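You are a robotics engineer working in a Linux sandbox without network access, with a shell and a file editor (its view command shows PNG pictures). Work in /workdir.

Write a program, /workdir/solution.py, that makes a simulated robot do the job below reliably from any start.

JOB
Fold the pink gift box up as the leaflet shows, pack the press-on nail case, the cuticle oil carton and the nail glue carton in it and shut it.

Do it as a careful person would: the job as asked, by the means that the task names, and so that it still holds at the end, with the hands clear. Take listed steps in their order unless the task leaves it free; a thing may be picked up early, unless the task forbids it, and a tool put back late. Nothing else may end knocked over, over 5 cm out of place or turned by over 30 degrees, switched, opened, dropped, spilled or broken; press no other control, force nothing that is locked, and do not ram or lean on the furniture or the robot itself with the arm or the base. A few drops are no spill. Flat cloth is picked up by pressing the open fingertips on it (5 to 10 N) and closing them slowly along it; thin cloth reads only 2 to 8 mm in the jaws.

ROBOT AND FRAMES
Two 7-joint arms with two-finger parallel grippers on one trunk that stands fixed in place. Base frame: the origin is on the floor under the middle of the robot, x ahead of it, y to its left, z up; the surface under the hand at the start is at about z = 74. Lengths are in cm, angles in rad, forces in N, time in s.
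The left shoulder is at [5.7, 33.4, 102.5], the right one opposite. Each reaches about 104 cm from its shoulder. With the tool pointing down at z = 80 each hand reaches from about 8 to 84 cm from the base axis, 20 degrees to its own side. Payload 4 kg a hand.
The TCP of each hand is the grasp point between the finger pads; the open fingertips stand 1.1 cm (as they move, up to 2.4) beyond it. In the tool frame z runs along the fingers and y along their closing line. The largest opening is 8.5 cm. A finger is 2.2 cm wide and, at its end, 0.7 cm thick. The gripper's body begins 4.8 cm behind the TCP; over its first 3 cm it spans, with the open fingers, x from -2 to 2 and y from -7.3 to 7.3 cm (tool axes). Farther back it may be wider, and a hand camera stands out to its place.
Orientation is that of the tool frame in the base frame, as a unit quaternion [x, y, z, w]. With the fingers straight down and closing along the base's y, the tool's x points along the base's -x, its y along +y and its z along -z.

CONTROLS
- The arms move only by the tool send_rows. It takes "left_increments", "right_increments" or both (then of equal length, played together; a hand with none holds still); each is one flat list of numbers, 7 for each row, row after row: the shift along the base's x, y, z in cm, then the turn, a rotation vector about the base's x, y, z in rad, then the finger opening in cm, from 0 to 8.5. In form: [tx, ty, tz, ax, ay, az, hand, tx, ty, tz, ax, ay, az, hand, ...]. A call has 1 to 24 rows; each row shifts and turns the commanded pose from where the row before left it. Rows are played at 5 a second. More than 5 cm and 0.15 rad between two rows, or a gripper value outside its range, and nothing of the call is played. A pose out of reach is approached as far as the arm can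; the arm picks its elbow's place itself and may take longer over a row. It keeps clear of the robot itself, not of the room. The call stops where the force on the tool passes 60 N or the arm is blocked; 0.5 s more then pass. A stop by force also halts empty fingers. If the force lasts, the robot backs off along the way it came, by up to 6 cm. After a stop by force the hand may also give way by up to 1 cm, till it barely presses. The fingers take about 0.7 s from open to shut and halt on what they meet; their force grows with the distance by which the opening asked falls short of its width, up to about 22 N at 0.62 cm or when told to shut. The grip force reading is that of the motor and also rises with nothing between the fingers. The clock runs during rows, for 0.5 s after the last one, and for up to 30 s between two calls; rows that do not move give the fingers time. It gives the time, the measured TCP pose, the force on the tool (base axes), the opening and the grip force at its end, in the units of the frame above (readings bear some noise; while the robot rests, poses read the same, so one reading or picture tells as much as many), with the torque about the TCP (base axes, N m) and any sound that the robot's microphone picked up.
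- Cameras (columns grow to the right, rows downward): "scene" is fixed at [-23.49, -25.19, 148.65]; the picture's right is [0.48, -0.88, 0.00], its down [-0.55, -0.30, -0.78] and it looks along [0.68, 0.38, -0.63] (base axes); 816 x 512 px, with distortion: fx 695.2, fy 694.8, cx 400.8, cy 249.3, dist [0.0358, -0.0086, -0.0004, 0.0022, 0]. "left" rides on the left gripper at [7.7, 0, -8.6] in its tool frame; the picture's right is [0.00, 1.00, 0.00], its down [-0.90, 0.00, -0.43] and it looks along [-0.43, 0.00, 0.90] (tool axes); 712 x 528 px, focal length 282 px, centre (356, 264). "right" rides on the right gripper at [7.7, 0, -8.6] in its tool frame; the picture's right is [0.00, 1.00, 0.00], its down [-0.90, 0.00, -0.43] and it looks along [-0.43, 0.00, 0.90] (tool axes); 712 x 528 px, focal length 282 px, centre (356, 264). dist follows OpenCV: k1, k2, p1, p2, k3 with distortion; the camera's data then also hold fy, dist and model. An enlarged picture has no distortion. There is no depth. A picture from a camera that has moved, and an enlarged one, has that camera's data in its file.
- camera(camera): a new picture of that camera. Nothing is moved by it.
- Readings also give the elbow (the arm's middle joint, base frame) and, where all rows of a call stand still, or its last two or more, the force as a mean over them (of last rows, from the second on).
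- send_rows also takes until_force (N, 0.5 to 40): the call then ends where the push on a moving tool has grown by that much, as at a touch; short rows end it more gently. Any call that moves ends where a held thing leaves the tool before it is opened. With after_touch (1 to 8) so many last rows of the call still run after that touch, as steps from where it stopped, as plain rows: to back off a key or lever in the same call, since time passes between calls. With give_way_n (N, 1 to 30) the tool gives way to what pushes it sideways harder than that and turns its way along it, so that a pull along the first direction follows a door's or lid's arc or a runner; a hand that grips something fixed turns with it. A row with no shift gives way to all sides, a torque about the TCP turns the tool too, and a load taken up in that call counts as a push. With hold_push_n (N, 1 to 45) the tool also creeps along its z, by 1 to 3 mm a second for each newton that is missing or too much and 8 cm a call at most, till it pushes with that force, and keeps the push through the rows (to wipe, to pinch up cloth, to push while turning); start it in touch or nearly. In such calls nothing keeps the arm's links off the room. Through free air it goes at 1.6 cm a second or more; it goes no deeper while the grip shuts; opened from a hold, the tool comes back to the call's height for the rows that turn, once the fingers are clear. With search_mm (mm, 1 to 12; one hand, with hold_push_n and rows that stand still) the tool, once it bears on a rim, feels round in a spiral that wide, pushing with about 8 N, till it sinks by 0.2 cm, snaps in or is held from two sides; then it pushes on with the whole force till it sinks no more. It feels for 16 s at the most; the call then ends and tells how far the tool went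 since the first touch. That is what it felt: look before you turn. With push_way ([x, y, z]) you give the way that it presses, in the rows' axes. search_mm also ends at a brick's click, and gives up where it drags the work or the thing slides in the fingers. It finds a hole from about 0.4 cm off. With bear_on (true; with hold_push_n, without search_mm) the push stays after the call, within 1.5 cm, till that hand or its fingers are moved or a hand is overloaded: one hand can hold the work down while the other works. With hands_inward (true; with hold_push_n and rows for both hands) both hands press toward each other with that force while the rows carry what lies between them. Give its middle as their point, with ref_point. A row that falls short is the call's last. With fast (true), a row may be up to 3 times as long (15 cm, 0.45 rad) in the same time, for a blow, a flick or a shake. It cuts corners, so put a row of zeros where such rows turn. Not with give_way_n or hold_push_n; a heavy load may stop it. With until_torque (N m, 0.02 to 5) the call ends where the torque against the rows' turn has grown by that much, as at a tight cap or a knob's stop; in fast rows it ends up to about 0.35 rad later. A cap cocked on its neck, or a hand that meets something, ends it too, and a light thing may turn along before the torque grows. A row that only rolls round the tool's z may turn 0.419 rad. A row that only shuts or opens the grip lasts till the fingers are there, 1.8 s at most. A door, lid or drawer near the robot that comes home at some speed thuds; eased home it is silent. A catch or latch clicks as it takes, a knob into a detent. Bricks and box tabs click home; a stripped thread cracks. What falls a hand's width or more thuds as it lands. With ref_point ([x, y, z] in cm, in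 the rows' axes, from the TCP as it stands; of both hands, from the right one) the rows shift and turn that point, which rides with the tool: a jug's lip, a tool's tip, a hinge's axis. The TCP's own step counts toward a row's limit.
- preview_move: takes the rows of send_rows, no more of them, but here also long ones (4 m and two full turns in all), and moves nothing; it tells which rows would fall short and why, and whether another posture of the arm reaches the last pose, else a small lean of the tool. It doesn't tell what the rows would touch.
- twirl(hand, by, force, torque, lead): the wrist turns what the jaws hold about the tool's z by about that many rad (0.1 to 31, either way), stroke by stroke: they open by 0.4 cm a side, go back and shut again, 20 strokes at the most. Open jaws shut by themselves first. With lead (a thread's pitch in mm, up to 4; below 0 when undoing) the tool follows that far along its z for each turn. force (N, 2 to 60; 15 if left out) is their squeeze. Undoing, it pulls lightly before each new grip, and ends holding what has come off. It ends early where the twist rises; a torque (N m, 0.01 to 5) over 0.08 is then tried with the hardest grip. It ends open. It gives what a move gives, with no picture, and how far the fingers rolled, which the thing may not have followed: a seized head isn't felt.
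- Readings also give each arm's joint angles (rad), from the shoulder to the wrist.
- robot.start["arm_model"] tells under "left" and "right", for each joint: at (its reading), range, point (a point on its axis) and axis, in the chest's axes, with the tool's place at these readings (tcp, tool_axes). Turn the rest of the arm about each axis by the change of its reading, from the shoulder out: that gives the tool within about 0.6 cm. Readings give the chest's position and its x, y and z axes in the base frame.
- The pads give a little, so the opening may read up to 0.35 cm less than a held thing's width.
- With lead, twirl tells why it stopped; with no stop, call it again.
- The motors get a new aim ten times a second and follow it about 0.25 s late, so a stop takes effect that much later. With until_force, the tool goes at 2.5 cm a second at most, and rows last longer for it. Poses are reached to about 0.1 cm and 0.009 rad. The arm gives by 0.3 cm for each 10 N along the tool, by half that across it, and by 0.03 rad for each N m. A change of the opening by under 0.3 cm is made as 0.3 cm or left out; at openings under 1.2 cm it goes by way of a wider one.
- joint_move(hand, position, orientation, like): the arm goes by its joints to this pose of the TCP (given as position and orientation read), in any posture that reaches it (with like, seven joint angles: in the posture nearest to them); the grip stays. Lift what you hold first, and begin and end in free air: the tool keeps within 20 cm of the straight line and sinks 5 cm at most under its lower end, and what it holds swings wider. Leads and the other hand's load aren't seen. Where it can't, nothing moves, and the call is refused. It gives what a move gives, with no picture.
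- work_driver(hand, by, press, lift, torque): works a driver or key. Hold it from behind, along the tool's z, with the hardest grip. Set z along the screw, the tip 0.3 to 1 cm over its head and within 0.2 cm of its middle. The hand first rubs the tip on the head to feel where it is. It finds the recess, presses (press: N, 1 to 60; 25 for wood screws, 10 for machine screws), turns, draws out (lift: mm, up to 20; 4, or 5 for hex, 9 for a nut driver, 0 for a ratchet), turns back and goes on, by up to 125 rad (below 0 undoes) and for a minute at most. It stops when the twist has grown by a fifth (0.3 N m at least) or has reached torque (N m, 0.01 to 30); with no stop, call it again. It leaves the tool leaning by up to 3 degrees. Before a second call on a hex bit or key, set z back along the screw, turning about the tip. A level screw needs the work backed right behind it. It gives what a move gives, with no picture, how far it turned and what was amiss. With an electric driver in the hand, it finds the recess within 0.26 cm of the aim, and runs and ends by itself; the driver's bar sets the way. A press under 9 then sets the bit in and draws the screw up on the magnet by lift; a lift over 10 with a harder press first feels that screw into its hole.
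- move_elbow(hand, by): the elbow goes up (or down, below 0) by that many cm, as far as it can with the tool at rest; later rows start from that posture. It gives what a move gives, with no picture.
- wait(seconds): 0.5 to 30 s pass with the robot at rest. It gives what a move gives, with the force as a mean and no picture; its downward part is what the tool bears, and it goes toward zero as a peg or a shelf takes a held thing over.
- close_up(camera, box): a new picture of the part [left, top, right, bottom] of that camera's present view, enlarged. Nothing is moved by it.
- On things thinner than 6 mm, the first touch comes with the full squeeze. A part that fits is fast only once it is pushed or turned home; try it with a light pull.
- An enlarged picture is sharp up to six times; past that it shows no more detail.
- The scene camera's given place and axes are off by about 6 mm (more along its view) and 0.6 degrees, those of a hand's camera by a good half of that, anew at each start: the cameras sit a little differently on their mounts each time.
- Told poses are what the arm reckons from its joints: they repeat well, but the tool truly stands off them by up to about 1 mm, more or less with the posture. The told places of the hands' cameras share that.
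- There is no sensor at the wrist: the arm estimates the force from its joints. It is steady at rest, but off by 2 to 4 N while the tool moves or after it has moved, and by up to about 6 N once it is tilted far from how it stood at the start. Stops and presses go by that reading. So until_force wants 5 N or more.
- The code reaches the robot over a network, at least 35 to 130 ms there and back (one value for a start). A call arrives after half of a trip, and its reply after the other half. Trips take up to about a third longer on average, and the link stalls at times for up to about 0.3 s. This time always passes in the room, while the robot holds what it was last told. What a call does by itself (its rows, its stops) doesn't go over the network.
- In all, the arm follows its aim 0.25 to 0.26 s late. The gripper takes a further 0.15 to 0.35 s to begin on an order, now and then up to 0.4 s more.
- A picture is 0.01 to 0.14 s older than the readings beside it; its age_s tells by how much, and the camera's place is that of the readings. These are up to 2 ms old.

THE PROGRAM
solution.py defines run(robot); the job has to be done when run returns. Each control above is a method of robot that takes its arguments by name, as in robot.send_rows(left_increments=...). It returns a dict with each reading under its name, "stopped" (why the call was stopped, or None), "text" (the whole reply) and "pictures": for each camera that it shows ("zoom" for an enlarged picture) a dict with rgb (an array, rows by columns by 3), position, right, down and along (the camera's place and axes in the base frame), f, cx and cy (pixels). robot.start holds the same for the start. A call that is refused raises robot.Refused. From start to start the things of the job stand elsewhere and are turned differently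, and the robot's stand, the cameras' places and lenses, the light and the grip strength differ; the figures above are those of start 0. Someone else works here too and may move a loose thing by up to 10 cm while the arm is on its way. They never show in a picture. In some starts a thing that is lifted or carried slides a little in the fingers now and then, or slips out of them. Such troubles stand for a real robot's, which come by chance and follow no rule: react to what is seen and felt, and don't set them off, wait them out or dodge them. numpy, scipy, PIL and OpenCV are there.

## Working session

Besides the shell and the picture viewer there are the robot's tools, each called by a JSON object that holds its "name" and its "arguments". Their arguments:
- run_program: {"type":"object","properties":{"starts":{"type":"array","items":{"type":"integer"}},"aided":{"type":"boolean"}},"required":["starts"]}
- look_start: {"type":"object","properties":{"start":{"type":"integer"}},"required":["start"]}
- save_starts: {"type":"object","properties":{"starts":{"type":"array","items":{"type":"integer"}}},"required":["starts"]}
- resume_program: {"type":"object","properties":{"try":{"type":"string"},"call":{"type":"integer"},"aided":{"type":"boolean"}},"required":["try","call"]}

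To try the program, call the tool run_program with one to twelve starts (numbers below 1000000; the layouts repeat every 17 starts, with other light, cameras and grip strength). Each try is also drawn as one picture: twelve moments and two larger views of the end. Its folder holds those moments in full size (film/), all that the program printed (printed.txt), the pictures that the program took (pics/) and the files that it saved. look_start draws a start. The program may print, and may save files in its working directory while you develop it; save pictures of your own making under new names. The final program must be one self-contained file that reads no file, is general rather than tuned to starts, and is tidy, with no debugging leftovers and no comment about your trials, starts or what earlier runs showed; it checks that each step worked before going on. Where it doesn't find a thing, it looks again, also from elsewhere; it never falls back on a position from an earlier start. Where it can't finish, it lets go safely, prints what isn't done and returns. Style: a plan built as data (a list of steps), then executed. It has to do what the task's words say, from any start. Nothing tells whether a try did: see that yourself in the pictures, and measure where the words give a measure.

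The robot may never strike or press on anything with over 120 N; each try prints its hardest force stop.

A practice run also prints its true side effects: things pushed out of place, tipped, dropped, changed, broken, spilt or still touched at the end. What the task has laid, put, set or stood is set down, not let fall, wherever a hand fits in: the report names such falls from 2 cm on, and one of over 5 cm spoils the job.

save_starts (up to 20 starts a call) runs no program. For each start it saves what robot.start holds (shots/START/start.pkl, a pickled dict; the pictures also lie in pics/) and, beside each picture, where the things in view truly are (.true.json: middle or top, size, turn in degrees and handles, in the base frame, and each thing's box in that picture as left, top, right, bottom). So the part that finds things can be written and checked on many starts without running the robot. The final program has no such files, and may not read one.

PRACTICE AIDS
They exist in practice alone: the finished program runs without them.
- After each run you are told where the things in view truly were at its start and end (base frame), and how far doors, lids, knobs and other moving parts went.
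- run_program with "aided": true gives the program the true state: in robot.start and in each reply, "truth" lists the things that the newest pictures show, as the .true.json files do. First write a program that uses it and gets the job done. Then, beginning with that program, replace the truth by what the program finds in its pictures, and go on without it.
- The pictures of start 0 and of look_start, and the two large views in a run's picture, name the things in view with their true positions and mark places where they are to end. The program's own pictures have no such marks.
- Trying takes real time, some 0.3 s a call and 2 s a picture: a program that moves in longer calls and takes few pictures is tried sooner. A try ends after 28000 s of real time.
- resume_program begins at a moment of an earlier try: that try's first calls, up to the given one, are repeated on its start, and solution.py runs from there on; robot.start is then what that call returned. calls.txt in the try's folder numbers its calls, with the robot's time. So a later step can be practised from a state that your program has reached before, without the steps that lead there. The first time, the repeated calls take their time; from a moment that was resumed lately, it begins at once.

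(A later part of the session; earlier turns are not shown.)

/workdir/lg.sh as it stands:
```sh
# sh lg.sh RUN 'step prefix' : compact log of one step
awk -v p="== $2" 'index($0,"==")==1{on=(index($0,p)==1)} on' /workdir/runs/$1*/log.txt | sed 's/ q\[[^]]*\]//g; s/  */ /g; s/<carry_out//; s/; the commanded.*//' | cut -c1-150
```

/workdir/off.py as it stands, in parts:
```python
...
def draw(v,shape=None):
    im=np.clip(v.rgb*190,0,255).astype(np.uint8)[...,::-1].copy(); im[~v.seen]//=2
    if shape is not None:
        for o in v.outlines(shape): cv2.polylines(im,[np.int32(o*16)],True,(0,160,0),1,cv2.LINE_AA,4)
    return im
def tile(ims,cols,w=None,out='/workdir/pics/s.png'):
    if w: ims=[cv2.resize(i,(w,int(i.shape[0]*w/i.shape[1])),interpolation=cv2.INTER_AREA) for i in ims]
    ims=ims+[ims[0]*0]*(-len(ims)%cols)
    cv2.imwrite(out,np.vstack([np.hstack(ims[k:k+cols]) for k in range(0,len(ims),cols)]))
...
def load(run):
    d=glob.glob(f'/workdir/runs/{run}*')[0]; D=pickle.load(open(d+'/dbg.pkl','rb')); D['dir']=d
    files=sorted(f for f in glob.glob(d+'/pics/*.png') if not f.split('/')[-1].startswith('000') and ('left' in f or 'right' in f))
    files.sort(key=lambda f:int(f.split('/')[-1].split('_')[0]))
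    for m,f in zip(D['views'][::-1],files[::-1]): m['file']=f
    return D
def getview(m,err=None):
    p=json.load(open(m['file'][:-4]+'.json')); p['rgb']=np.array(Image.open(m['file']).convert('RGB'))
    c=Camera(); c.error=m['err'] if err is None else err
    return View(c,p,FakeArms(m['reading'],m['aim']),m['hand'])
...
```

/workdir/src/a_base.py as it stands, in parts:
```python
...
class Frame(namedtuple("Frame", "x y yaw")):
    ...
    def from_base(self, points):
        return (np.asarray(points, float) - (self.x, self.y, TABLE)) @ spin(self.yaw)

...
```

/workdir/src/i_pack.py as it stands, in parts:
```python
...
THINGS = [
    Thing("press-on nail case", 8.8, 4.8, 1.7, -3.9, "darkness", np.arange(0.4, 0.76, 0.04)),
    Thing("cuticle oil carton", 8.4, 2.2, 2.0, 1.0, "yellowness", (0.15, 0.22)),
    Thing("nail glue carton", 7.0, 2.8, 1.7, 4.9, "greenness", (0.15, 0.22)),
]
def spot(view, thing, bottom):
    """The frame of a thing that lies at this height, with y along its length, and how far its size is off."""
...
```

{"name": "run_program", "arguments": {"starts": [0,1,2,7], "aided": true}}

```text
start 0: the program ran to its end; ended at 484 s after 216 calls; force stops 0; side effects: nail box front is still touched; nail box inner is still touched; nail box left side is still touched; picture: runs/052_start0/film.png
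truly, at the start (base frame, cm): pink gift box middle [42.1, 19.0, 74.1], turned -144.0 degrees; press-on nail case middle [49.4, -16.4, 75.6], turned 175.0 degrees; pink gift box inside top [42.2, 18.9, 74.3], turned -144.0 degrees; cuticle oil carton middle [41.4, -15.7, 75.8], turned 85.0 degrees; nail glue carton middle [34.6, -15.2, 75.6], turned 85.0 degrees; pink gift box left front ear middle [45.4, 32.0, 74.1], turned to -0.0 degrees (shut 90.0, open 0.0); pink gift box left side middle [50.4, 25.1, 74.1], turned to 0.0 degrees (shut 90.0, open 0.0); order board middle [42.2, -15.8, 74.4], turned 85.0 degrees; pink gift box front wall middle [37.2, 25.8, 74.1], turned to -0.0 degrees (shut 90.0, open 0.0); pink gift box wall top middle [35.7, 27.8, 74.1], turned to -0.0 degrees (shut 90.0, open 0.0); pink gift box inner wall middle [34.3, 29.8, 74.1], turned to -0.0 degrees (shut 90.0, open 0.0); pink gift box left back ear middle [55.2, 18.4, 74.1], turned to 0.0 degrees (shut 90.0, open 0.0); pink gift box lid flap middle [55.8, 0.0, 74.1], turned to 0.0 degrees (shut 90.0, open 0.0); pink gift box right lid wing middle [44.2, 0.3, 74.1], turned to 0.0 degrees (shut 90.0, open 0.0); pink gift box back wall middle [47.0, 12.3, 74.1], turned to -0.0 degrees (shut 90.0, open 0.0); pink gift box lid middle [51.5, 6.0, 74.1], turned to -0.0 degrees (shut 90.0, open 0.0)
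truly, at the end (base frame, cm): pink gift box middle [47.7, 31.4, 91.5], turned 89.0 degrees; press-on nail case middle [49.4, -16.4, 75.6], turned 175.0 degrees; cuticle oil carton middle [41.4, -15.7, 75.8], turned 85.0 degrees; nail glue carton middle [34.6, -15.2, 75.6], turned 85.0 degrees; pink gift box left front ear middle [53.2, 30.0, 97.6], turned to 89.5 degrees (shut 90.0, open 0.0); pink gift box front wall middle [53.6, 33.6, 93.5], turned to 89.2 degrees (shut 90.0, open 0.0); pink gift box inner wall middle [52.7, 33.7, 93.6], turned to 101.5 degrees (shut 90.0, open 0.0); pink gift box wall top middle [53.0, 35.3, 94.9], turned to 71.9 degrees (shut 90.0, open 0.0); pink gift box left side middle [47.3, 27.7, 99.1], turned to 88.8 degrees (shut 90.0, open 0.0); pink gift box left back ear middle [41.3, 28.7, 96.7], turned to 83.8 degrees (shut 90.0, open 0.0); pink gift box right side middle [47.6, 38.3, 86.7], turned to 90.4 degrees (shut 90.0, open 0.0); pink gift box back wall middle [39.5, 30.5, 90.5], turned to -4.7 degrees (shut 90.0, open 0.0); pink gift box right back ear middle [41.6, 36.1, 87.9], turned to 85.1 degrees (shut 90.0, open 0.0); pink gift box left lid wing middle [31.5, 23.1, 96.3], turned to -1.3 degrees (shut 90.0, open 0.0); pink gift box lid middle [31.9, 29.2, 89.4], turned to 0.2 degrees (shut 90.0, open 0.0); pink gift box right lid wing middle [31.8, 35.3, 82.3], turned to 0.0 degrees (shut 90.0, open 0.0)
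truly, parts that move: pink gift box left front ear turns from 90 (shut) to 0 (open) degrees: -0 at the start, -68.5 to 147.8 on the way, 89.5 at the end; pink gift box left side turns from 90 (shut) to 0 (open) degrees: 0 at the start, 0 to 157.7 on the way, 88.8 at the end; pink gift box front wall turns from 90 (shut) to 0 (open) degrees: -0 at the start, -0 to 90.8 on the way, 89.2 at the end; pink gift box wall top turns from 90 (shut) to 0 (open) degrees: -0 at the start, -0 to 98.5 on the way, 71.9 at the end; pink gift box inner wall turns from 90 (shut) to 0 (open) degrees: -0 at the start, -0 to 106.1 on the way, 101.5 at the end; pink gift box left back ear turns from 90 (shut) to 0 (open) degrees: 0 at the start, -68.5 to 147 on the way, 83.8 at the end; pink gift box lid flap turns from 90 (shut) to 0 (open) degrees: 0 at the start, 0 to 0 on the way, -0 at the end; pink gift box right lid wing turns from 90 (shut) to 0 (open) degrees: 0 at the start, 0 to 0 on the way, 0 at the end
#13 survey: err[-0.15  0.05]0 @42,19,-144 g(9, 0) F(2, 1)
raising the right side: not done yet
#58 raising the right side: Rs=89/90 Rfe=-27/-27 Rbe=-27/-27 err[-0.13  0.  ]-0 @43,19,-145 g((1.4), 49) F(25, 42)
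#74 making room for the tr: err[-0.01  0.14]-0 @45,14,-85 g(9, 0) F(4, 64)
#98 raising the left side: Ls=88/89 Lfe=-34/-34 Lbe=-34/-34 err[-0.05  0.14]-0 @45,14,-85 g((1.6), 89) F(28, 79)
#124 folding in the left ea: Lfe=84/87 Lbe=84/85 err[-0.09  0.12]-1 @45,14,-84 g((1.1), 111) F(27, 103)
#150 folding in the right e: Rfe=84/85 Rbe=86/86 err[-0.02  0.13]0 @45,14,-84 g((1.3), 137) F(26, 134)
#174 raising the front wall: Rs=87/90 fw=40/39 wt=31/36 iw=5/0 err[-0.08  0.14]0 @46,14,-84 g((2.1), 165) F(25, 165)
#216 locking the front wall: Rs=90/90 Lfe=90/87 Rfe=90/85 fw=89/39 wt=72/36 iw=102/0 bw=-5/0 err[-16.96   3.51]173 @46,14,-84 g((3.1), 198) F(29, 205)
    job.look(job.box.folded(usual)._replace(base=step.base), list(usual))
    ~~~~~~~~^^^^^^^^^^^^^^^^^^^^^^^^^^^^^^^^^^^^^^^^^^^^^^^^^^^^^^^^^^^^^
  File "solution.py", line 706, in look
    raise Trouble("the box does not look as it should")
<run_path>.Trouble: the box does not look as it should

calls 216 t 484 real 277

start 1: the program ran to its end; ended at 810 s after 366 calls; force stops 0; side effects: none; picture: runs/052_start1/film.png
truly, at the start (base frame, cm): pink gift box middle [52.4, 28.2, 74.1], turned -127.0 degrees; press-on nail case middle [52.6, -1.2, 75.6], turned -96.0 degrees; pink gift box inside top [52.5, 28.1, 74.3], turned -127.0 degrees; cuticle oil carton middle [51.7, -9.2, 75.8], turned 174.0 degrees; nail glue carton middle [50.9, -15.9, 75.6], turned 174.0 degrees; order board middle [51.8, -8.4, 74.4], turned 174.0 degrees; pink gift box right side middle [46.2, 19.9, 74.1], turned to 0.0 degrees (shut 90.0, open 0.0); pink gift box right front ear middle [39.4, 25.1, 74.1], turned to -0.0 degrees (shut 90.0, open 0.0); pink gift box right lid wing middle [59.9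, 10.9, 74.1], turned to 0.0 degrees (shut 90.0, open 0.0); pink gift box right back ear middle [52.8, 15.0, 74.1], turned to 0.0 degrees (shut 90.0, open 0.0); pink gift box front wall middle [45.7, 33.2, 74.1], turned to -0.0 degrees (shut 90.0, open 0.0); pink gift box wall top middle [43.7, 34.7, 74.1], turned to -0.0 degrees (shut 90.0, open 0.0); pink gift box inner wall middle [41.8, 36.2, 74.1], turned to -0.0 degrees (shut 90.0, open 0.0); pink gift box back wall middle [59.0, 23.2, 74.1], turned to -0.0 degrees (shut 90.0, open 0.0); pink gift box lid middle [65.3, 18.5, 74.1], turned to -0.0 degrees (shut 90.0, open 0.0); pink gift box lid flap middle [71.1, 14.1, 74.1], turned to 0.0 degrees (shut 90.0, open 0.0)
truly, at the end (base frame, cm): pink gift box middle [41.9, 20.4, 74.1], turned -84.0 degrees; press-on nail case middle [52.6, -1.2, 75.6], turned -96.0 degrees; pink gift box inside top [42.0, 20.5, 74.3], turned -84.0 degrees; cuticle oil carton middle [51.7, -9.2, 75.8], turned 174.0 degrees; nail glue carton middle [50.9, -15.9, 75.6], turned 174.0 degrees; pink gift box left lid wing middle [53.7, 29.3, 82.2], turned to 92.3 degrees (shut 90.0, open 0.0); pink gift box right lid wing middle [55.2, 14.1, 82.2], turned to 93.5 degrees (shut 90.0, open 0.0); pink gift box lid flap middle [59.2, 22.2, 86.3], turned to 57.6 degrees (shut 90.0, open 0.0); pink gift box right side middle [42.7, 12.3, 76.3], turned to 89.7 degrees (shut 90.0, open 0.0); pink gift box lid middle [55.3, 21.8, 80.9], turned to -0.0 degrees (shut 90.0, open 0.0); pink gift box left back ear middle [47.3, 26.8, 76.3], turned to 84.8 degrees (shut 90.0, open 0.0); pink gift box left side middle [41.0, 28.6, 76.3], turned to 88.9 degrees (shut 90.0, open 0.0); pink gift box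 right back ear middle [48.4, 15.3, 76.3], turned to 85.6 degrees (shut 90.0, open 0.0); pink gift box wall top middle [36.0, 19.9, 78.5], turned to 87.6 degrees (shut 90.0, open 0.0); pink gift box back wall middle [49.6, 21.2, 75.6], turned to 42.4 degrees (shut 90.0, open 0.0); pink gift box left front ear middle [35.5, 25.3, 76.3], turned to 89.5 degrees (shut 90.0, open 0.0)
truly, parts that move: pink gift box right side turns from 90 (shut) to 0 (open) degrees: 0 at the start, 0 to 148.1 on the way, 89.7 at the end; pink gift box right front ear turns from 90 (shut) to 0 (open) degrees: -0 at the start, -33.6 to 145.6 on the way, 89.5 at the end; pink gift box right lid wing turns from 90 (shut) to 0 (open) degrees: 0 at the start, 0 to 162.8 on the way, 93.5 at the end; pink gift box right back ear turns from 90 (shut) to 0 (open) degrees: 0 at the start, -33.5 to 146.3 on the way, 85.6 at the end; pink gift box front wall turns from 90 (shut) to 0 (open) degrees: -0 at the start, -0.2 to 90.6 on the way, 89.3 at the end; pink gift box wall top turns from 90 (shut) to 0 (open) degrees: -0 at the start, -0 to 98.6 on the way, 87.6 at the end; pink gift box inner wall turns from 90 (shut) to 0 (open) degrees: -0 at the start, -0 to 108.8 on the way, 91.5 at the end; pink gift box back wall turns from 90 (shut) to 0 (open) degrees: -0 at the start, -0.1 to 90.7 on the way, 42.4 at the end
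#13 survey: err[0.01 0.09]0 @52,28,-127 g(9, 0) F(4, 3)
#37 raising the left side: Ls=84/84 Lfe=-13/7 Lbe=-13/-13 err[0.02 0.12]-0 @53,29,-127 g((1.9), 28) F(25, 28)
#53 making room for the tr: err[0.15 0.04]-0 @49,25,-85 g(9, 0) F(4, 43)
#77 raising the right side: Rs=84/84 Rfe=-14/-14 Rbe=-14/-14 err[0.1 0. ]0 @49,26,-84 g((2.0), 68) F(26, 58)
#103 folding in the left ea: Lfe=83/84 Lbe=85/85 err[0.08 0.04]0 @50,26,-84 g((1.2), 90) F(26, 82)
#130 folding in the right e: Rfe=83/83 Rbe=84/84 err[ 0.14 -0.01]0 @50,26,-84 g((1.1), 117) F(26, 109)
#155 raising the front wall: fw=41/40 wt=28/34 iw=6/0 err[0.09 0.05]0 @50,26,-84 g((2.3), 145) F(26, 136)
#195 locking the front wall: Ls=89/85 Rs=89/85 Lfe=90/84 Rfe=90/83 fw=89/89 wt=88/94 iw=91/87 err[0.3  0.06]1 @50,26,-85 g((3.2), 177) F(27, 161) 182:click, click
#211 making room for the li: err[-0.26  0.06]-1 @41,20,-84 g(9, 0) F(8, 202)
#231 creasing the back wall: Rbe=86/84 bw=44/45 err-0 @42,20,-85 g((2.6), 221) F(25, 222)
#255 folding the left wing: Lw=92/94 err0 @42,21,-85 g((2.1), 245) F(26, 246)
folding the flap: the box has moved
folding the flap: not done yet
#290 folding the flap: flap=58/56 err-0 @42,20,-85 g((1.6), 280) F(27, 281)
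#315 folding the right wing: Rw=94/94 err0 @42,20,-84 g((2.2), 305) F(28, 296)
#327 setting the tray down: bw=42/43 err[0.   0.08]-0 @42,20,-84 g(9, 0) F(4, 323)
packing the press-on nail case: the press-on nail case has moved
packing the press-on nail case: not done yet
packing the press-on nail case: the press-on nail case has moved
packing the press-on nail case: not done yet
packing the press-on nail case: the press-on nail case has moved
packing the press-on nail case: not done yet
packing the press-on nail case: the press-on nail case has moved
packing the press-on nail case: not done yet
#366 packing the press-on n: err[-0.06  0.11]-0 item[22.6   8.31  1.6 ]-12 @42,20,-84 g(9, 0) F(4, 334)
    try: _carry(job,step)
         ~~~~~~^^^^^^^^^^
  File "solution.py", line 1172, in carry_out
    raise Trouble(f"{step.name} did not work")
<run_path>.Trouble: packing the press-on nail case did not work

calls 366 t 810 real 426

start 2: the program ran to its end; ended at 1059 s after 463 calls; force stops 0; side effects: none; picture: runs/052_start2/film.png
truly, at the start (base frame, cm): pink gift box middle [41.5, 17.7, 74.1], turned -85.0 degrees; press-on nail case middle [29.7, -11.3, 75.6], turned 25.0 degrees; pink gift box inside top [41.6, 17.7, 74.3], turned -85.0 degrees; cuticle oil carton middle [36.9, -7.9, 75.8], turned -65.0 degrees; nail glue carton middle [43.1, -4.9, 75.6], turned -65.0 degrees; pink gift box left lid wing middle [56.9, 28.5, 74.1], turned to 0.0 degrees (shut 90.0, open 0.0); pink gift box left back ear middle [48.7, 28.7, 74.1], turned to 0.0 degrees (shut 90.0, open 0.0); pink gift box lid middle [57.5, 19.2, 74.1], turned to -0.0 degrees (shut 90.0, open 0.0); pink gift box back wall middle [49.8, 18.5, 74.1], turned to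 -0.0 degrees (shut 90.0, open 0.0); pink gift box lid flap middle [64.8, 19.9, 74.1], turned to 0.0 degrees (shut 90.0, open 0.0); pink gift box left side middle [40.5, 28.0, 74.1], turned to 0.0 degrees (shut 90.0, open 0.0); order board middle [36.2, -8.2, 74.4], turned -65.0 degrees; pink gift box right lid wing middle [58.6, 10.0, 74.1], turned to 0.0 degrees (shut 90.0, open 0.0); pink gift box right back ear middle [50.6, 8.2, 74.1], turned to 0.0 degrees (shut 90.0, open 0.0); pink gift box left front ear middle [32.0, 27.2, 74.1], turned to -0.0 degrees (shut 90.0, open 0.0); gift box leaflet middle [73.0, 54.7, 87.3], turned -99.0 degrees
truly, at the end (base frame, cm): pink gift box middle [44.8, 16.2, 74.1], turned -85.0 degrees; press-on nail case middle [29.7, -11.3, 75.6], turned 25.0 degrees; pink gift box inside top [45.0, 16.2, 74.3], turned -85.0 degrees; cuticle oil carton middle [36.9, -7.9, 75.8], turned -65.0 degrees; nail glue carton middle [43.1, -4.9, 75.6], turned -65.0 degrees; pink gift box left lid wing middle [56.7, 25.0, 82.2], turned to 94.5 degrees (shut 90.0, open 0.0); pink gift box right lid wing middle [58.1, 9.9, 82.2], turned to 94.2 degrees (shut 90.0, open 0.0); pink gift box lid flap middle [62.2, 17.9, 86.4], turned to 54.9 degrees (shut 90.0, open 0.0); pink gift box lid middle [58.3, 17.5, 80.9], turned to -0.0 degrees (shut 90.0, open 0.0); pink gift box right side middle [45.6, 8.1, 76.3], turned to 89.6 degrees (shut 90.0, open 0.0); pink gift box left back ear middle [50.3, 22.5, 76.3], turned to 85.4 degrees (shut 90.0, open 0.0); pink gift box left side middle [44.1, 24.4, 76.3], turned to 89.5 degrees (shut 90.0, open 0.0); pink gift box right back ear middle [51.4, 11.1, 76.3], turned to 85.5 degrees (shut 90.0, open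 0.0); pink gift box wall top middle [39.0, 15.7, 78.5], turned to 85.5 degrees (shut 90.0, open 0.0); pink gift box back wall middle [52.6, 17.0, 75.6], turned to 42.5 degrees (shut 90.0, open 0.0); pink gift box inner wall middle [39.4, 15.7, 76.4], turned to 93.5 degrees (shut 90.0, open 0.0)
truly, parts that move: pink gift box left lid wing turns from 90 (shut) to 0 (open) degrees: 0 at the start, 0 to 163.8 on the way, 94.5 at the end; pink gift box left back ear turns from 90 (shut) to 0 (open) degrees: 0 at the start, -68.2 to 146.3 on the way, 85.4 at the end; pink gift box lid turns from 90 (shut) to 0 (open) degrees: -0 at the start, -0.2 to 2 on the way, -0 at the end; pink gift box back wall turns from 90 (shut) to 0 (open) degrees: -0 at the start, -0.1 to 90.7 on the way, 42.5 at the end; pink gift box lid flap turns from 90 (shut) to 0 (open) degrees: 0 at the start, 0 to 98.1 on the way, 54.9 at the end; pink gift box left side turns from 90 (shut) to 0 (open) degrees: 0 at the start, 0 to 157.6 on the way, 89.5 at the end; pink gift box right lid wing turns from 90 (shut) to 0 (open) degrees: 0 at the start, 0 to 163.3 on the way, 94.2 at the end; pink gift box right back ear turns from 90 (shut) to 0 (open) degrees: 0 at the start, -47.1 to 145 on the way, 85.5 at the end
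#13 survey: err[ 0.   -0.06]-0 @42,18,-85 g(9, 0) F(2, 10)
#37 raising the left side: Ls=88/88 Lfe=-34/-33 Lbe=-34/-34 err[-0.04 -0.1 ]-1 @42,18,-84 g((1.6), 28) F(27, 18)
#53 making room for the tr: err[-0.05 -0.13]-0 @45,18,-85 g(9, 0) F(2, 48)
raising the right side: the panel's edge does not lift
raising the right side: not done yet
#117 raising the right side: Rs=85/85 Rfe=-20/-21 Rbe=-20/-21 err[-0.02 -0.07]-0 @45,19,-84 g((1.9), 108) F(27, 58)
#143 folding in the left ea: Lfe=84/85 Lbe=84/86 err[ 0.01 -0.11]-0 @46,19,-84 g((1.2), 126) F(26, 122)
#170 folding in the right e: Rfe=85/86 Rbe=83/84 err[ 0.02 -0.11]-0 @46,19,-84 g((1.1), 158) F(27, 149)
raising the front wall: not done yet
#220 raising the front wall: fw=44/42 wt=15/35 iw=20/0 err[-0.08 -0.08]0 @47,19,-83 g((2.0), 185) F(27, 176)
#259 locking the front wall: Ls=90/89 Rs=89/86 Lfe=90/85 Rfe=90/86 fw=89/89 wt=86/94 iw=93/87 err[-0.04 -0.12]-0 @47,19,-83 g((3.0), 243) F(26, 226) 248:click, click
#275 making room for the li: err[-0.01 -0.07]0 @44,16,-85 g(9, 0) F(3, 266)
#295 creasing the back wall: Lbe=86/86 Rbe=85/84 bw=44/44 err-0 @44,16,-85 g((2.7), 286) F(25, 280)
folding the left wing: the panel's edge does not lift
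folding the left wing: not done yet
#363 folding the left wing: Lw=95/95 err-0 @45,16,-85 g((2.1), 353) F(26, 332)
#387 folding the flap: flap=55/54 err0 @45,16,-84 g((2.0), 377) F(27, 378)
#412 folding the right wing: Rw=94/94 err0 @45,16,-84 g((2.1), 402) F(28, 393)
#424 setting the tray down: bw=42/43 err[-0.06 -0.14]-1 @45,16,-84 g(9, 0) F(4, 420)
packing the press-on nail case: the press-on nail case has moved
packing the press-on nail case: not done yet
packing the press-on nail case: the press-on nail case has moved
packing the press-on nail case: not done yet
packing the press-on nail case: the press-on nail case has moved
packing the press-on nail case: not done yet
packing the press-on nail case: the press-on nail case has moved
packing the press-on nail case: not done yet
#463 packing the press-on n: err[-0.03 -0.14]-1 item[ 25.83 -17.9    1.6 ]-71 @45,16,-84 g(9, 0) F(2, 461)
    try: _carry(job,step)
         ~~~~~~^^^^^^^^^^
  File "solution.py", line 1172, in carry_out
    raise Trouble(f"{step.name} did not work")
<run_path>.Trouble: packing the press-on nail case did not work

calls 463 t 1058 real 581

start 7: the program ran to its end; ended at 935 s after 418 calls; force stops 0; side effects: none; picture: runs/052_start7/film.png
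truly, at the start (base frame, cm): pink gift box middle [39.7, 1.9, 74.2], turned 45.0 degrees; press-on nail case middle [42.9, -33.1, 75.7], turned 117.0 degrees; pink gift box inside top [39.6, 2.1, 74.3], turned 45.0 degrees; cuticle oil carton middle [39.3, -26.0, 75.8], turned 27.0 degrees; nail glue carton middle [36.2, -20.0, 75.7], turned 27.0 degrees; pink gift box back wall middle [33.8, 7.8, 74.2], turned to -0.0 degrees (shut 90.0, open 0.0); pink gift box left side middle [32.4, -5.4, 74.2], turned to -0.2 degrees (shut 90.0, open 0.0); pink gift box front wall middle [45.6, -3.9, 74.2], turned to -0.0 degrees (shut 90.0, open 0.0); pink gift box left back ear middle [26.6, 0.5, 74.2], turned to 0.0 degrees (shut 90.0, open 0.0); pink gift box right side middle [47.0, 9.3, 74.2], turned to 0.0 degrees (shut 90.0, open 0.0); pink gift box right back ear middle [41.1, 15.1, 74.2], turned to 0.0 degrees (shut 90.0, open 0.0); pink gift box wall top middle [47.4, -5.7, 74.2], turned to -0.0 degrees (shut 90.0, open 0.0); pink gift box lid middle [28.3, 13.3, 74.2], turned to 0.0 degrees (shut 90.0, open 0.0); pink gift box left front ear middle [38.5, -11.4, 74.2], turned to -0.2 degrees (shut 90.0, open 0.0); pink gift box right front ear middle [53.0, 3.2, 74.2], turned to -0.0 degrees (shut 90.0, open 0.0); pink gift box inner wall middle [49.1, -7.4, 74.2], turned to -0.0 degrees (shut 90.0, open 0.0)
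truly, at the end (base frame, cm): pink gift box middle [41.6, 4.1, 74.1], turned -85.0 degrees; pink gift box inside top [41.8, 4.1, 74.3], turned -85.0 degrees; pink gift box right lid wing middle [42.9, -3.4, 76.5], turned to 92.7 degrees (shut 90.0, open 0.0); pink gift box right side middle [42.4, -4.0, 76.3], turned to 89.8 degrees (shut 90.0, open 0.0); pink gift box left lid wing middle [41.5, 11.8, 76.5], turned to 93.1 degrees (shut 90.0, open 0.0); pink gift box left side middle [40.9, 12.3, 76.3], turned to 89.8 degrees (shut 90.0, open 0.0); pink gift box wall top middle [35.8, 3.6, 78.5], turned to 79.3 degrees (shut 90.0, open 0.0); pink gift box lid middle [42.4, 4.2, 78.1], turned to 96.0 degrees (shut 90.0, open 0.0); pink gift box back wall middle [47.9, 4.7, 76.3], turned to 87.3 degrees (shut 90.0, open 0.0); pink gift box inner wall middle [36.2, 3.6, 76.5], turned to 99.6 degrees (shut 90.0, open 0.0); pink gift box front wall middle [35.5, 3.6, 76.3], turned to 89.4 degrees (shut 90.0, open 0.0); pink gift box lid flap middle [36.7, 3.7, 76.1], turned to 83.5 degrees (shut 90.0, open 0.0); order board middle [39.5, -26.7, 74.4], turned 28.0 degrees; gift box leaflet middle [66.9, 43.8, 87.3], turned -100.0 degrees
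truly, parts that move: pink gift box back wall turns from 90 (shut) to 0 (open) degrees: -0 at the start, -0.1 to 90.7 on the way, 87.3 at the end; pink gift box left side turns from 90 (shut) to 0 (open) degrees: -0.2 at the start, -0.2 to 156.8 on the way, 89.8 at the end; pink gift box front wall turns from 90 (shut) to 0 (open) degrees: -0 at the start, -0.2 to 90.7 on the way, 89.4 at the end; pink gift box left back ear turns from 90 (shut) to 0 (open) degrees: 0 at the start, -65.6 to 146.2 on the way, 89.4 at the end; pink gift box right side turns from 90 (shut) to 0 (open) degrees: 0 at the start, 0 to 152.5 on the way, 89.8 at the end; pink gift box right back ear turns from 90 (shut) to 0 (open) degrees: 0 at the start, -50.4 to 146.7 on the way, 89.4 at the end; pink gift box wall top turns from 90 (shut) to 0 (open) degrees: -0 at the start, -0 to 80.1 on the way, 79.3 at the end; pink gift box lid turns from 90 (shut) to 0 (open) degrees: 0 at the start, -0.2 to 96.2 on the way, 96 at the end
#13 survey: err[-0.07  0.1 ]-0 @40,2,45 g(9, 0) F(4, 2)
#37 raising the right side: Rs=86/86 Rfe=-23/-23 Rbe=-23/-23 err[-0.05  0.17]-0 @40,2,45 g((1.7), 28) F(25, 28)
#54 making room for the tr: err[-0.15 -0.11]0 @47,3,-85 g(9, 0) F(7, 45)
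#78 raising the left side: Ls=88/88 Lfe=-31/-31 Lbe=-31/-32 err[-0.11 -0.11]-0 @47,3,-85 g((1.7), 69) F(27, 59)
#104 folding in the left ea: Lfe=84/85 Lbe=84/84 err[-0.15 -0.12]-0 @48,3,-85 g((1.2), 91) F(29, 83)
#131 folding in the right e: Rfe=84/84 Rbe=84/84 err[-0.08 -0.07]-0 @48,3,-85 g((1.2), 115) F(28, 110)
#156 raising the front wall: fw=41/39 wt=13/38 iw=25/0 err[-0.12 -0.08]-0 @48,3,-85 g((2.1), 146) F(28, 137)
#195 locking the front wall: Rs=89/86 Lfe=90/85 Rfe=90/84 fw=89/89 wt=80/94 iw=99/87 err[-0.05 -0.12]1 @49,3,-84 g((3.2), 178) F(28, 184) 187:click, click
#211 making room for the li: err[-0.03 -0.09]0 @41,4,-85 g(9, 0) F(7, 202)
#231 creasing the back wall: Rbe=86/84 bw=44/45 err-0 @42,4,-85 g((3.0), 221) F(28, 216)
#259 folding the left wing: Lw=94/94 err-0 @42,4,-85 g((2.2), 249) F(28, 236)
#283 folding the flap: flap=54/54 err-0 @42,4,-85 g((2.1), 273) F(28, 274)
#308 folding the right wing: Rw=94/94 err-1 @42,4,-84 g((2.1), 299) F(28, 289)
#320 setting the tray down: bw=42/43 err[-0.15 -0.09]0 @42,4,-84 g(9, 0) F(7, 313)
#344 packing the press-on n: err[-0.14 -0.04]0 item[-3.94  0.14  1.1 ]0 @42,4,-84 g((3.9), 334) F(4, 321)
#365 packing the cuticle oi: err[-0.13 -0.04]0 item[1.   0.25 1.3 ]-1 @42,4,-84 g((5.4), 358) F(4, 363)
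#384 packing the nail glue : err[-0.15 -0.05]0 item[4.81 0.25 1.1 ]0 @42,4,-84 g(9, 0) F(3, 374)
#418 shutting the lid: Ls=90/89 Lbe=89/84 Rbe=89/84 bw=87/86 lid=96/91 flap=84/55 err[-0.23 -0.12]-0 @42,4,-85 g((1.9), 403) F(28, 400)
calls 418 t 935 real 505
```

```bash
cd /workdir; sh lg.sh 052_start0 locking | tail -34; sh lg.sh 052_start7 locking | sed -n '12,32p'
```

```text
180 shift<bear<hold l[-1.53 2.57 0.7 ] F[-2. -5. 25.] w0.0/12.5 gap9.0 
182 swing<come<lock_front_wall r[12.26 3.39 22.53] F[ 1. -0. 1.] w6.05/0.0 gap9.0 
183 come<lock_front_wall r[ 4.23 -16.81 8.32] F[-0. -0. 1.] w6.05/0.0 gap11.5 
184 lock_front_wall r[ 4.28 -16.87 4.76] F[-1. 0. 1.] w6.05/0.1 gap11.3 
185 lock_front_wall r[ 4.31 -4.8 4.38] F[ 0. -0. 4.] w5.85/0.4 gap5.6 
186 insist<lock_front_wall r[ 4.36 -4.28 3.63] F[ 1. -0. 6.] w5.12/1.3 gap5.4 
187 insist<lock_front_wall r[ 4.33 -4.35 3.18] F[ 2. -3. 7.] w3.95/3.5 gap5.5 
188 insist<lock_front_wall r[ 4.21 -4.54 2.65] F[-0. -2. 7.] w3.08/2.8 gap5.6 
189 insist<lock_front_wall r[ 4.18 -4.69 2.34] F[1. 0. 8.] w2.75/2.7 gap4.8 
190 insist<lock_front_wall r[ 4.17 -4.93 1.96] F[-1. 1. 2.] w2.27/3.3 gap4.9 stopped in row 2 (right hand): the held thing left the tool
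191 insist<lock_front_wall r[ 4.17 -4.95 1.95] F[-1. 3. 8.] w2.25/2.9 gap5.0 
192 insist<lock_front_wall r[ 4.18 -5.07 1.97] F[-2. 4. 8.] w2.08/13.1 gap5.2 
193 shift<rise<lock_front_wall l[-1.47 2.44 5.76] F[0. 2. 0.] w0.0/17.9 gap3.5 
194 lock_front_wall l[-4.19 -4.38 0.37] F[ 1. 2. 20.] w6.35/4.9 gap3.2 
195 insist<lock_front_wall l[-4.25 -4.03 0.49] F[-0. 3. 17.] w4.25/9.5 gap3.2 
196 insist<lock_front_wall l[-4.25 -4.67 0.54] F[ 0. 4. 19.] w3.0/11.3 gap3.2 
197 insist<lock_front_wall l[-4.26 -5.14 0.53] F[ 0. 7. 21.] w2.25/17.4 r[ 4.21 -5.36 2.01] F[-1. 3. 8.] w1.85/16.8 gap3.2 
198 insist<lock_front_wall r[ 4.36 -5.89 1.48] F[ 1. -0. 1.] w3.05/0.0 gap3.1 
199 lock_front_wall r[ 4.31 -5.87 6.99] F[-0. -1. 1.] w3.05/0.0 gap6.0 
200 lock_front_wall r[ 4.13 -5.83 5.94] F[-0. -0. 2.] w0.0/16.4 gap5.1 
201 feel<lock_front_wall r[ 4.07 -5.75 5.16] F[-1. -0. 3.] w0.0/16.2 gap4.5 stopped in row 7 (right hand): the force on the tool changed by as much as
202 shift<lock_front_wall l[-4.26 -5.33 0.58] F[ 1. -1. 5.] w1.85/18.2 gap4.5 
203 shift<lock_front_wall r[ 4.07 -5.77 5.12] F[ 4. -6. 28.] w0.0/11.8 gap4.5 
204 shift<lock_front_wall l[-4.28 -5.32 0.58] F[-1. -1. 5.] w1.8/21.7 gap4.5 
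205 wait<lock_front_wall<run l[-4.29 -5.32 0.57] F[-1. -1. 4.] w1.75/22.1 r[ 4.04 -5.75 5.13] F[ 4. -5. 28.] w0.0/12.6 gap4.5 
206 shift<lock_front_wall l[-4.31 -5.38 0.66] F[1. 1. 1.] w3.05/0.0 gap4.5 
207 shift<rise<retire r[ 4.14 -5.81 9.94] F[-0. -0. 0.] w0.0/15.9 gap5.9 
208 retire<withdraw r[12.32 5.86 22.03] F[-0. 1. 1.] w0.0/15.9 gap9.0 
209 station<retire<withdraw r[12.37 6. 21.95] F[-0. -1. -0.] w0.0/15.5 gap9.0 
210 feel<let_go<withdraw l[-4.27 -5.25 0.6 ] F[1. 1. 2.] w3.05/2.0 gap9.0 stopped in row 2 (left hand): the force on the tool changed by as much as wa
211 shift<let_go<withdraw l[-4.32 -5.26 0.65] F[1. 1. 0.] w4.08/0.6 gap9.0 
212 shift<rise<retire l[-4.35 -5.24 9.89] F[-0. 0. -2.] w4.15/2.2 gap16.4 
213 retire<withdraw l[-14.56 8.91 21.95] F[ 2. -0. -1.] w2.88/14.3 gap9.0 
214 station<retire<withdraw l[-14.46 8.74 21.94] F[ 0. 2. -1.] w1.45/22.1 gap9.0 
168 insist<lock_front_wall r[ 4.26 -4.42 3.61] F[-1. -5. 4.] w5.04/1.3 gap5.3 
169 insist<lock_front_wall r[ 4.37 -4.45 2.96] F[-0. -6. 2.] w3.77/4.2 gap5.5 
170 insist<lock_front_wall r[ 4.29 -4.65 2.48] F[ 1. -6. 3.] w3.19/2.7 gap5.7 
171 insist<lock_front_wall r[ 4.3 -4.9 2.17] F[ 0. -6. 4.] w2.59/2.7 gap4.9 
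172 insist<lock_front_wall r[ 4.27 -5.17 1.85] F[-0. -6. 5.] w2.09/4.2 gap5.1 
173 insist<lock_front_wall r[ 4.24 -5.51 1.62] F[-1. -4. 2.] w1.44/4.4 gap5.3 
174 shift<rise<lock_front_wall l[-1.56 2.37 5.73] F[-1. -1. 0.] w0.0/27.2 gap3.7 
175 lock_front_wall l[-4.33 -4.38 0.39] F[-2. -1. 18.] w6.24/5.3 gap3.4 
176 insist<lock_front_wall l[-4.36 -4.15 0.49] F[-5. -2. 20.] w3.91/10.5 gap3.4 
177 insist<lock_front_wall l[-4.33 -4.74 0.52] F[-6. -1. 22.] w2.71/16.1 gap3.3 
178 insist<lock_front_wall l[-4.31 -5.64 0.57] F[-4. -3. 25.] w0.91/26.0 r[ 4.29 -5.62 1.5 ] F[-1. 1. -0.] w0.91/20.7 gap3.2 
179 insist<lock_front_wall r[ 4.26 -5.73 1.57] F[-1. -3. -1.] w3.0/0.1 gap3.2 
180 lock_front_wall r[ 4.25 -5.73 7.04] F[-1. -4. -1.] w3.0/0.0 gap6.1 
181 lock_front_wall r[ 4.07 -5.7 6.05] F[-2. -3. 1.] w0.0/25.9 gap5.2 
182 feel<lock_front_wall r[ 4.04 -5.73 5.31] F[-3. -3. 3.] w0.0/25.7 gap4.7 stopped in row 6 (right hand): the force on the tool changed by as much as
183 shift<lock_front_wall l[-4.32 -5.68 0.62] F[-2. -3. 3.] w1.2/3.6 gap4.6 
184 shift<lock_front_wall r[ 4.05 -5.51 5.13] F[ 1. -6. 27.] w0.0/25.3 gap4.5 
185 shift<lock_front_wall l[-4.32 -5.72 0.62] F[-3. -3. 4.] w0.96/26.9 gap4.5 
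186 wait<lock_front_wall<run l[-4.32 -5.69 0.61] F[-3. -2. 4.] w0.96/26.5 r[ 4.04 -5.5 5.1 ] F[ 1. -6. 27.] w0.0/24.4 gap4.5 
187 shift<lock_front_wall l[-4.31 -5.63 0.64] F[-2. -2. 0.] w3.05/0.0 gap4.5 ['heard: click, click']
188 shift<rise<retire r[ 4.11 -5.67 9.95] F[-2. -3. -1.] w0.0/25.2 gap5.8 
```

```bash
cd /workdir; python - <<'E'
from off import *
ims=[]
for r in ('052_start1','052_start2','052_start7'):
    D=load(r); V=[m for m in D['views'] if m['by'] in('pick','find','pack')][:3]
    for m in V:
        v=getview(m); f,mis=spot(v,THINGS[0],0.8); t=m['truth'][THINGS[0].name]; print(r,m['by'],round(mis,2),f and f.from_base(t['centre']))
        ims.append(draw(v)[:330,110:600])
tile(ims,3)
E
```

```text
052_start1 find 0.44 [ 0.43 -0.2   1.6 ]
052_start1 pick 1.07 [0.06 0.17 1.6 ]
052_start1 find 0.31 [ 0.19 -0.15  1.6 ]
052_start2 find 0.24 [-0.26  0.14  1.6 ]
052_start2 pick 1.05 [-0.27  0.43  1.6 ]
052_start2 find 0.21 [-0.27  0.15  1.6 ]
052_start7 find 4.45 [-14.56  -6.2    1.6 ]
052_start7 find 0.3 [0.07 0.45 1.6 ]
052_start7 pick 0.48 [0.17 0.21 1.6 ]
```

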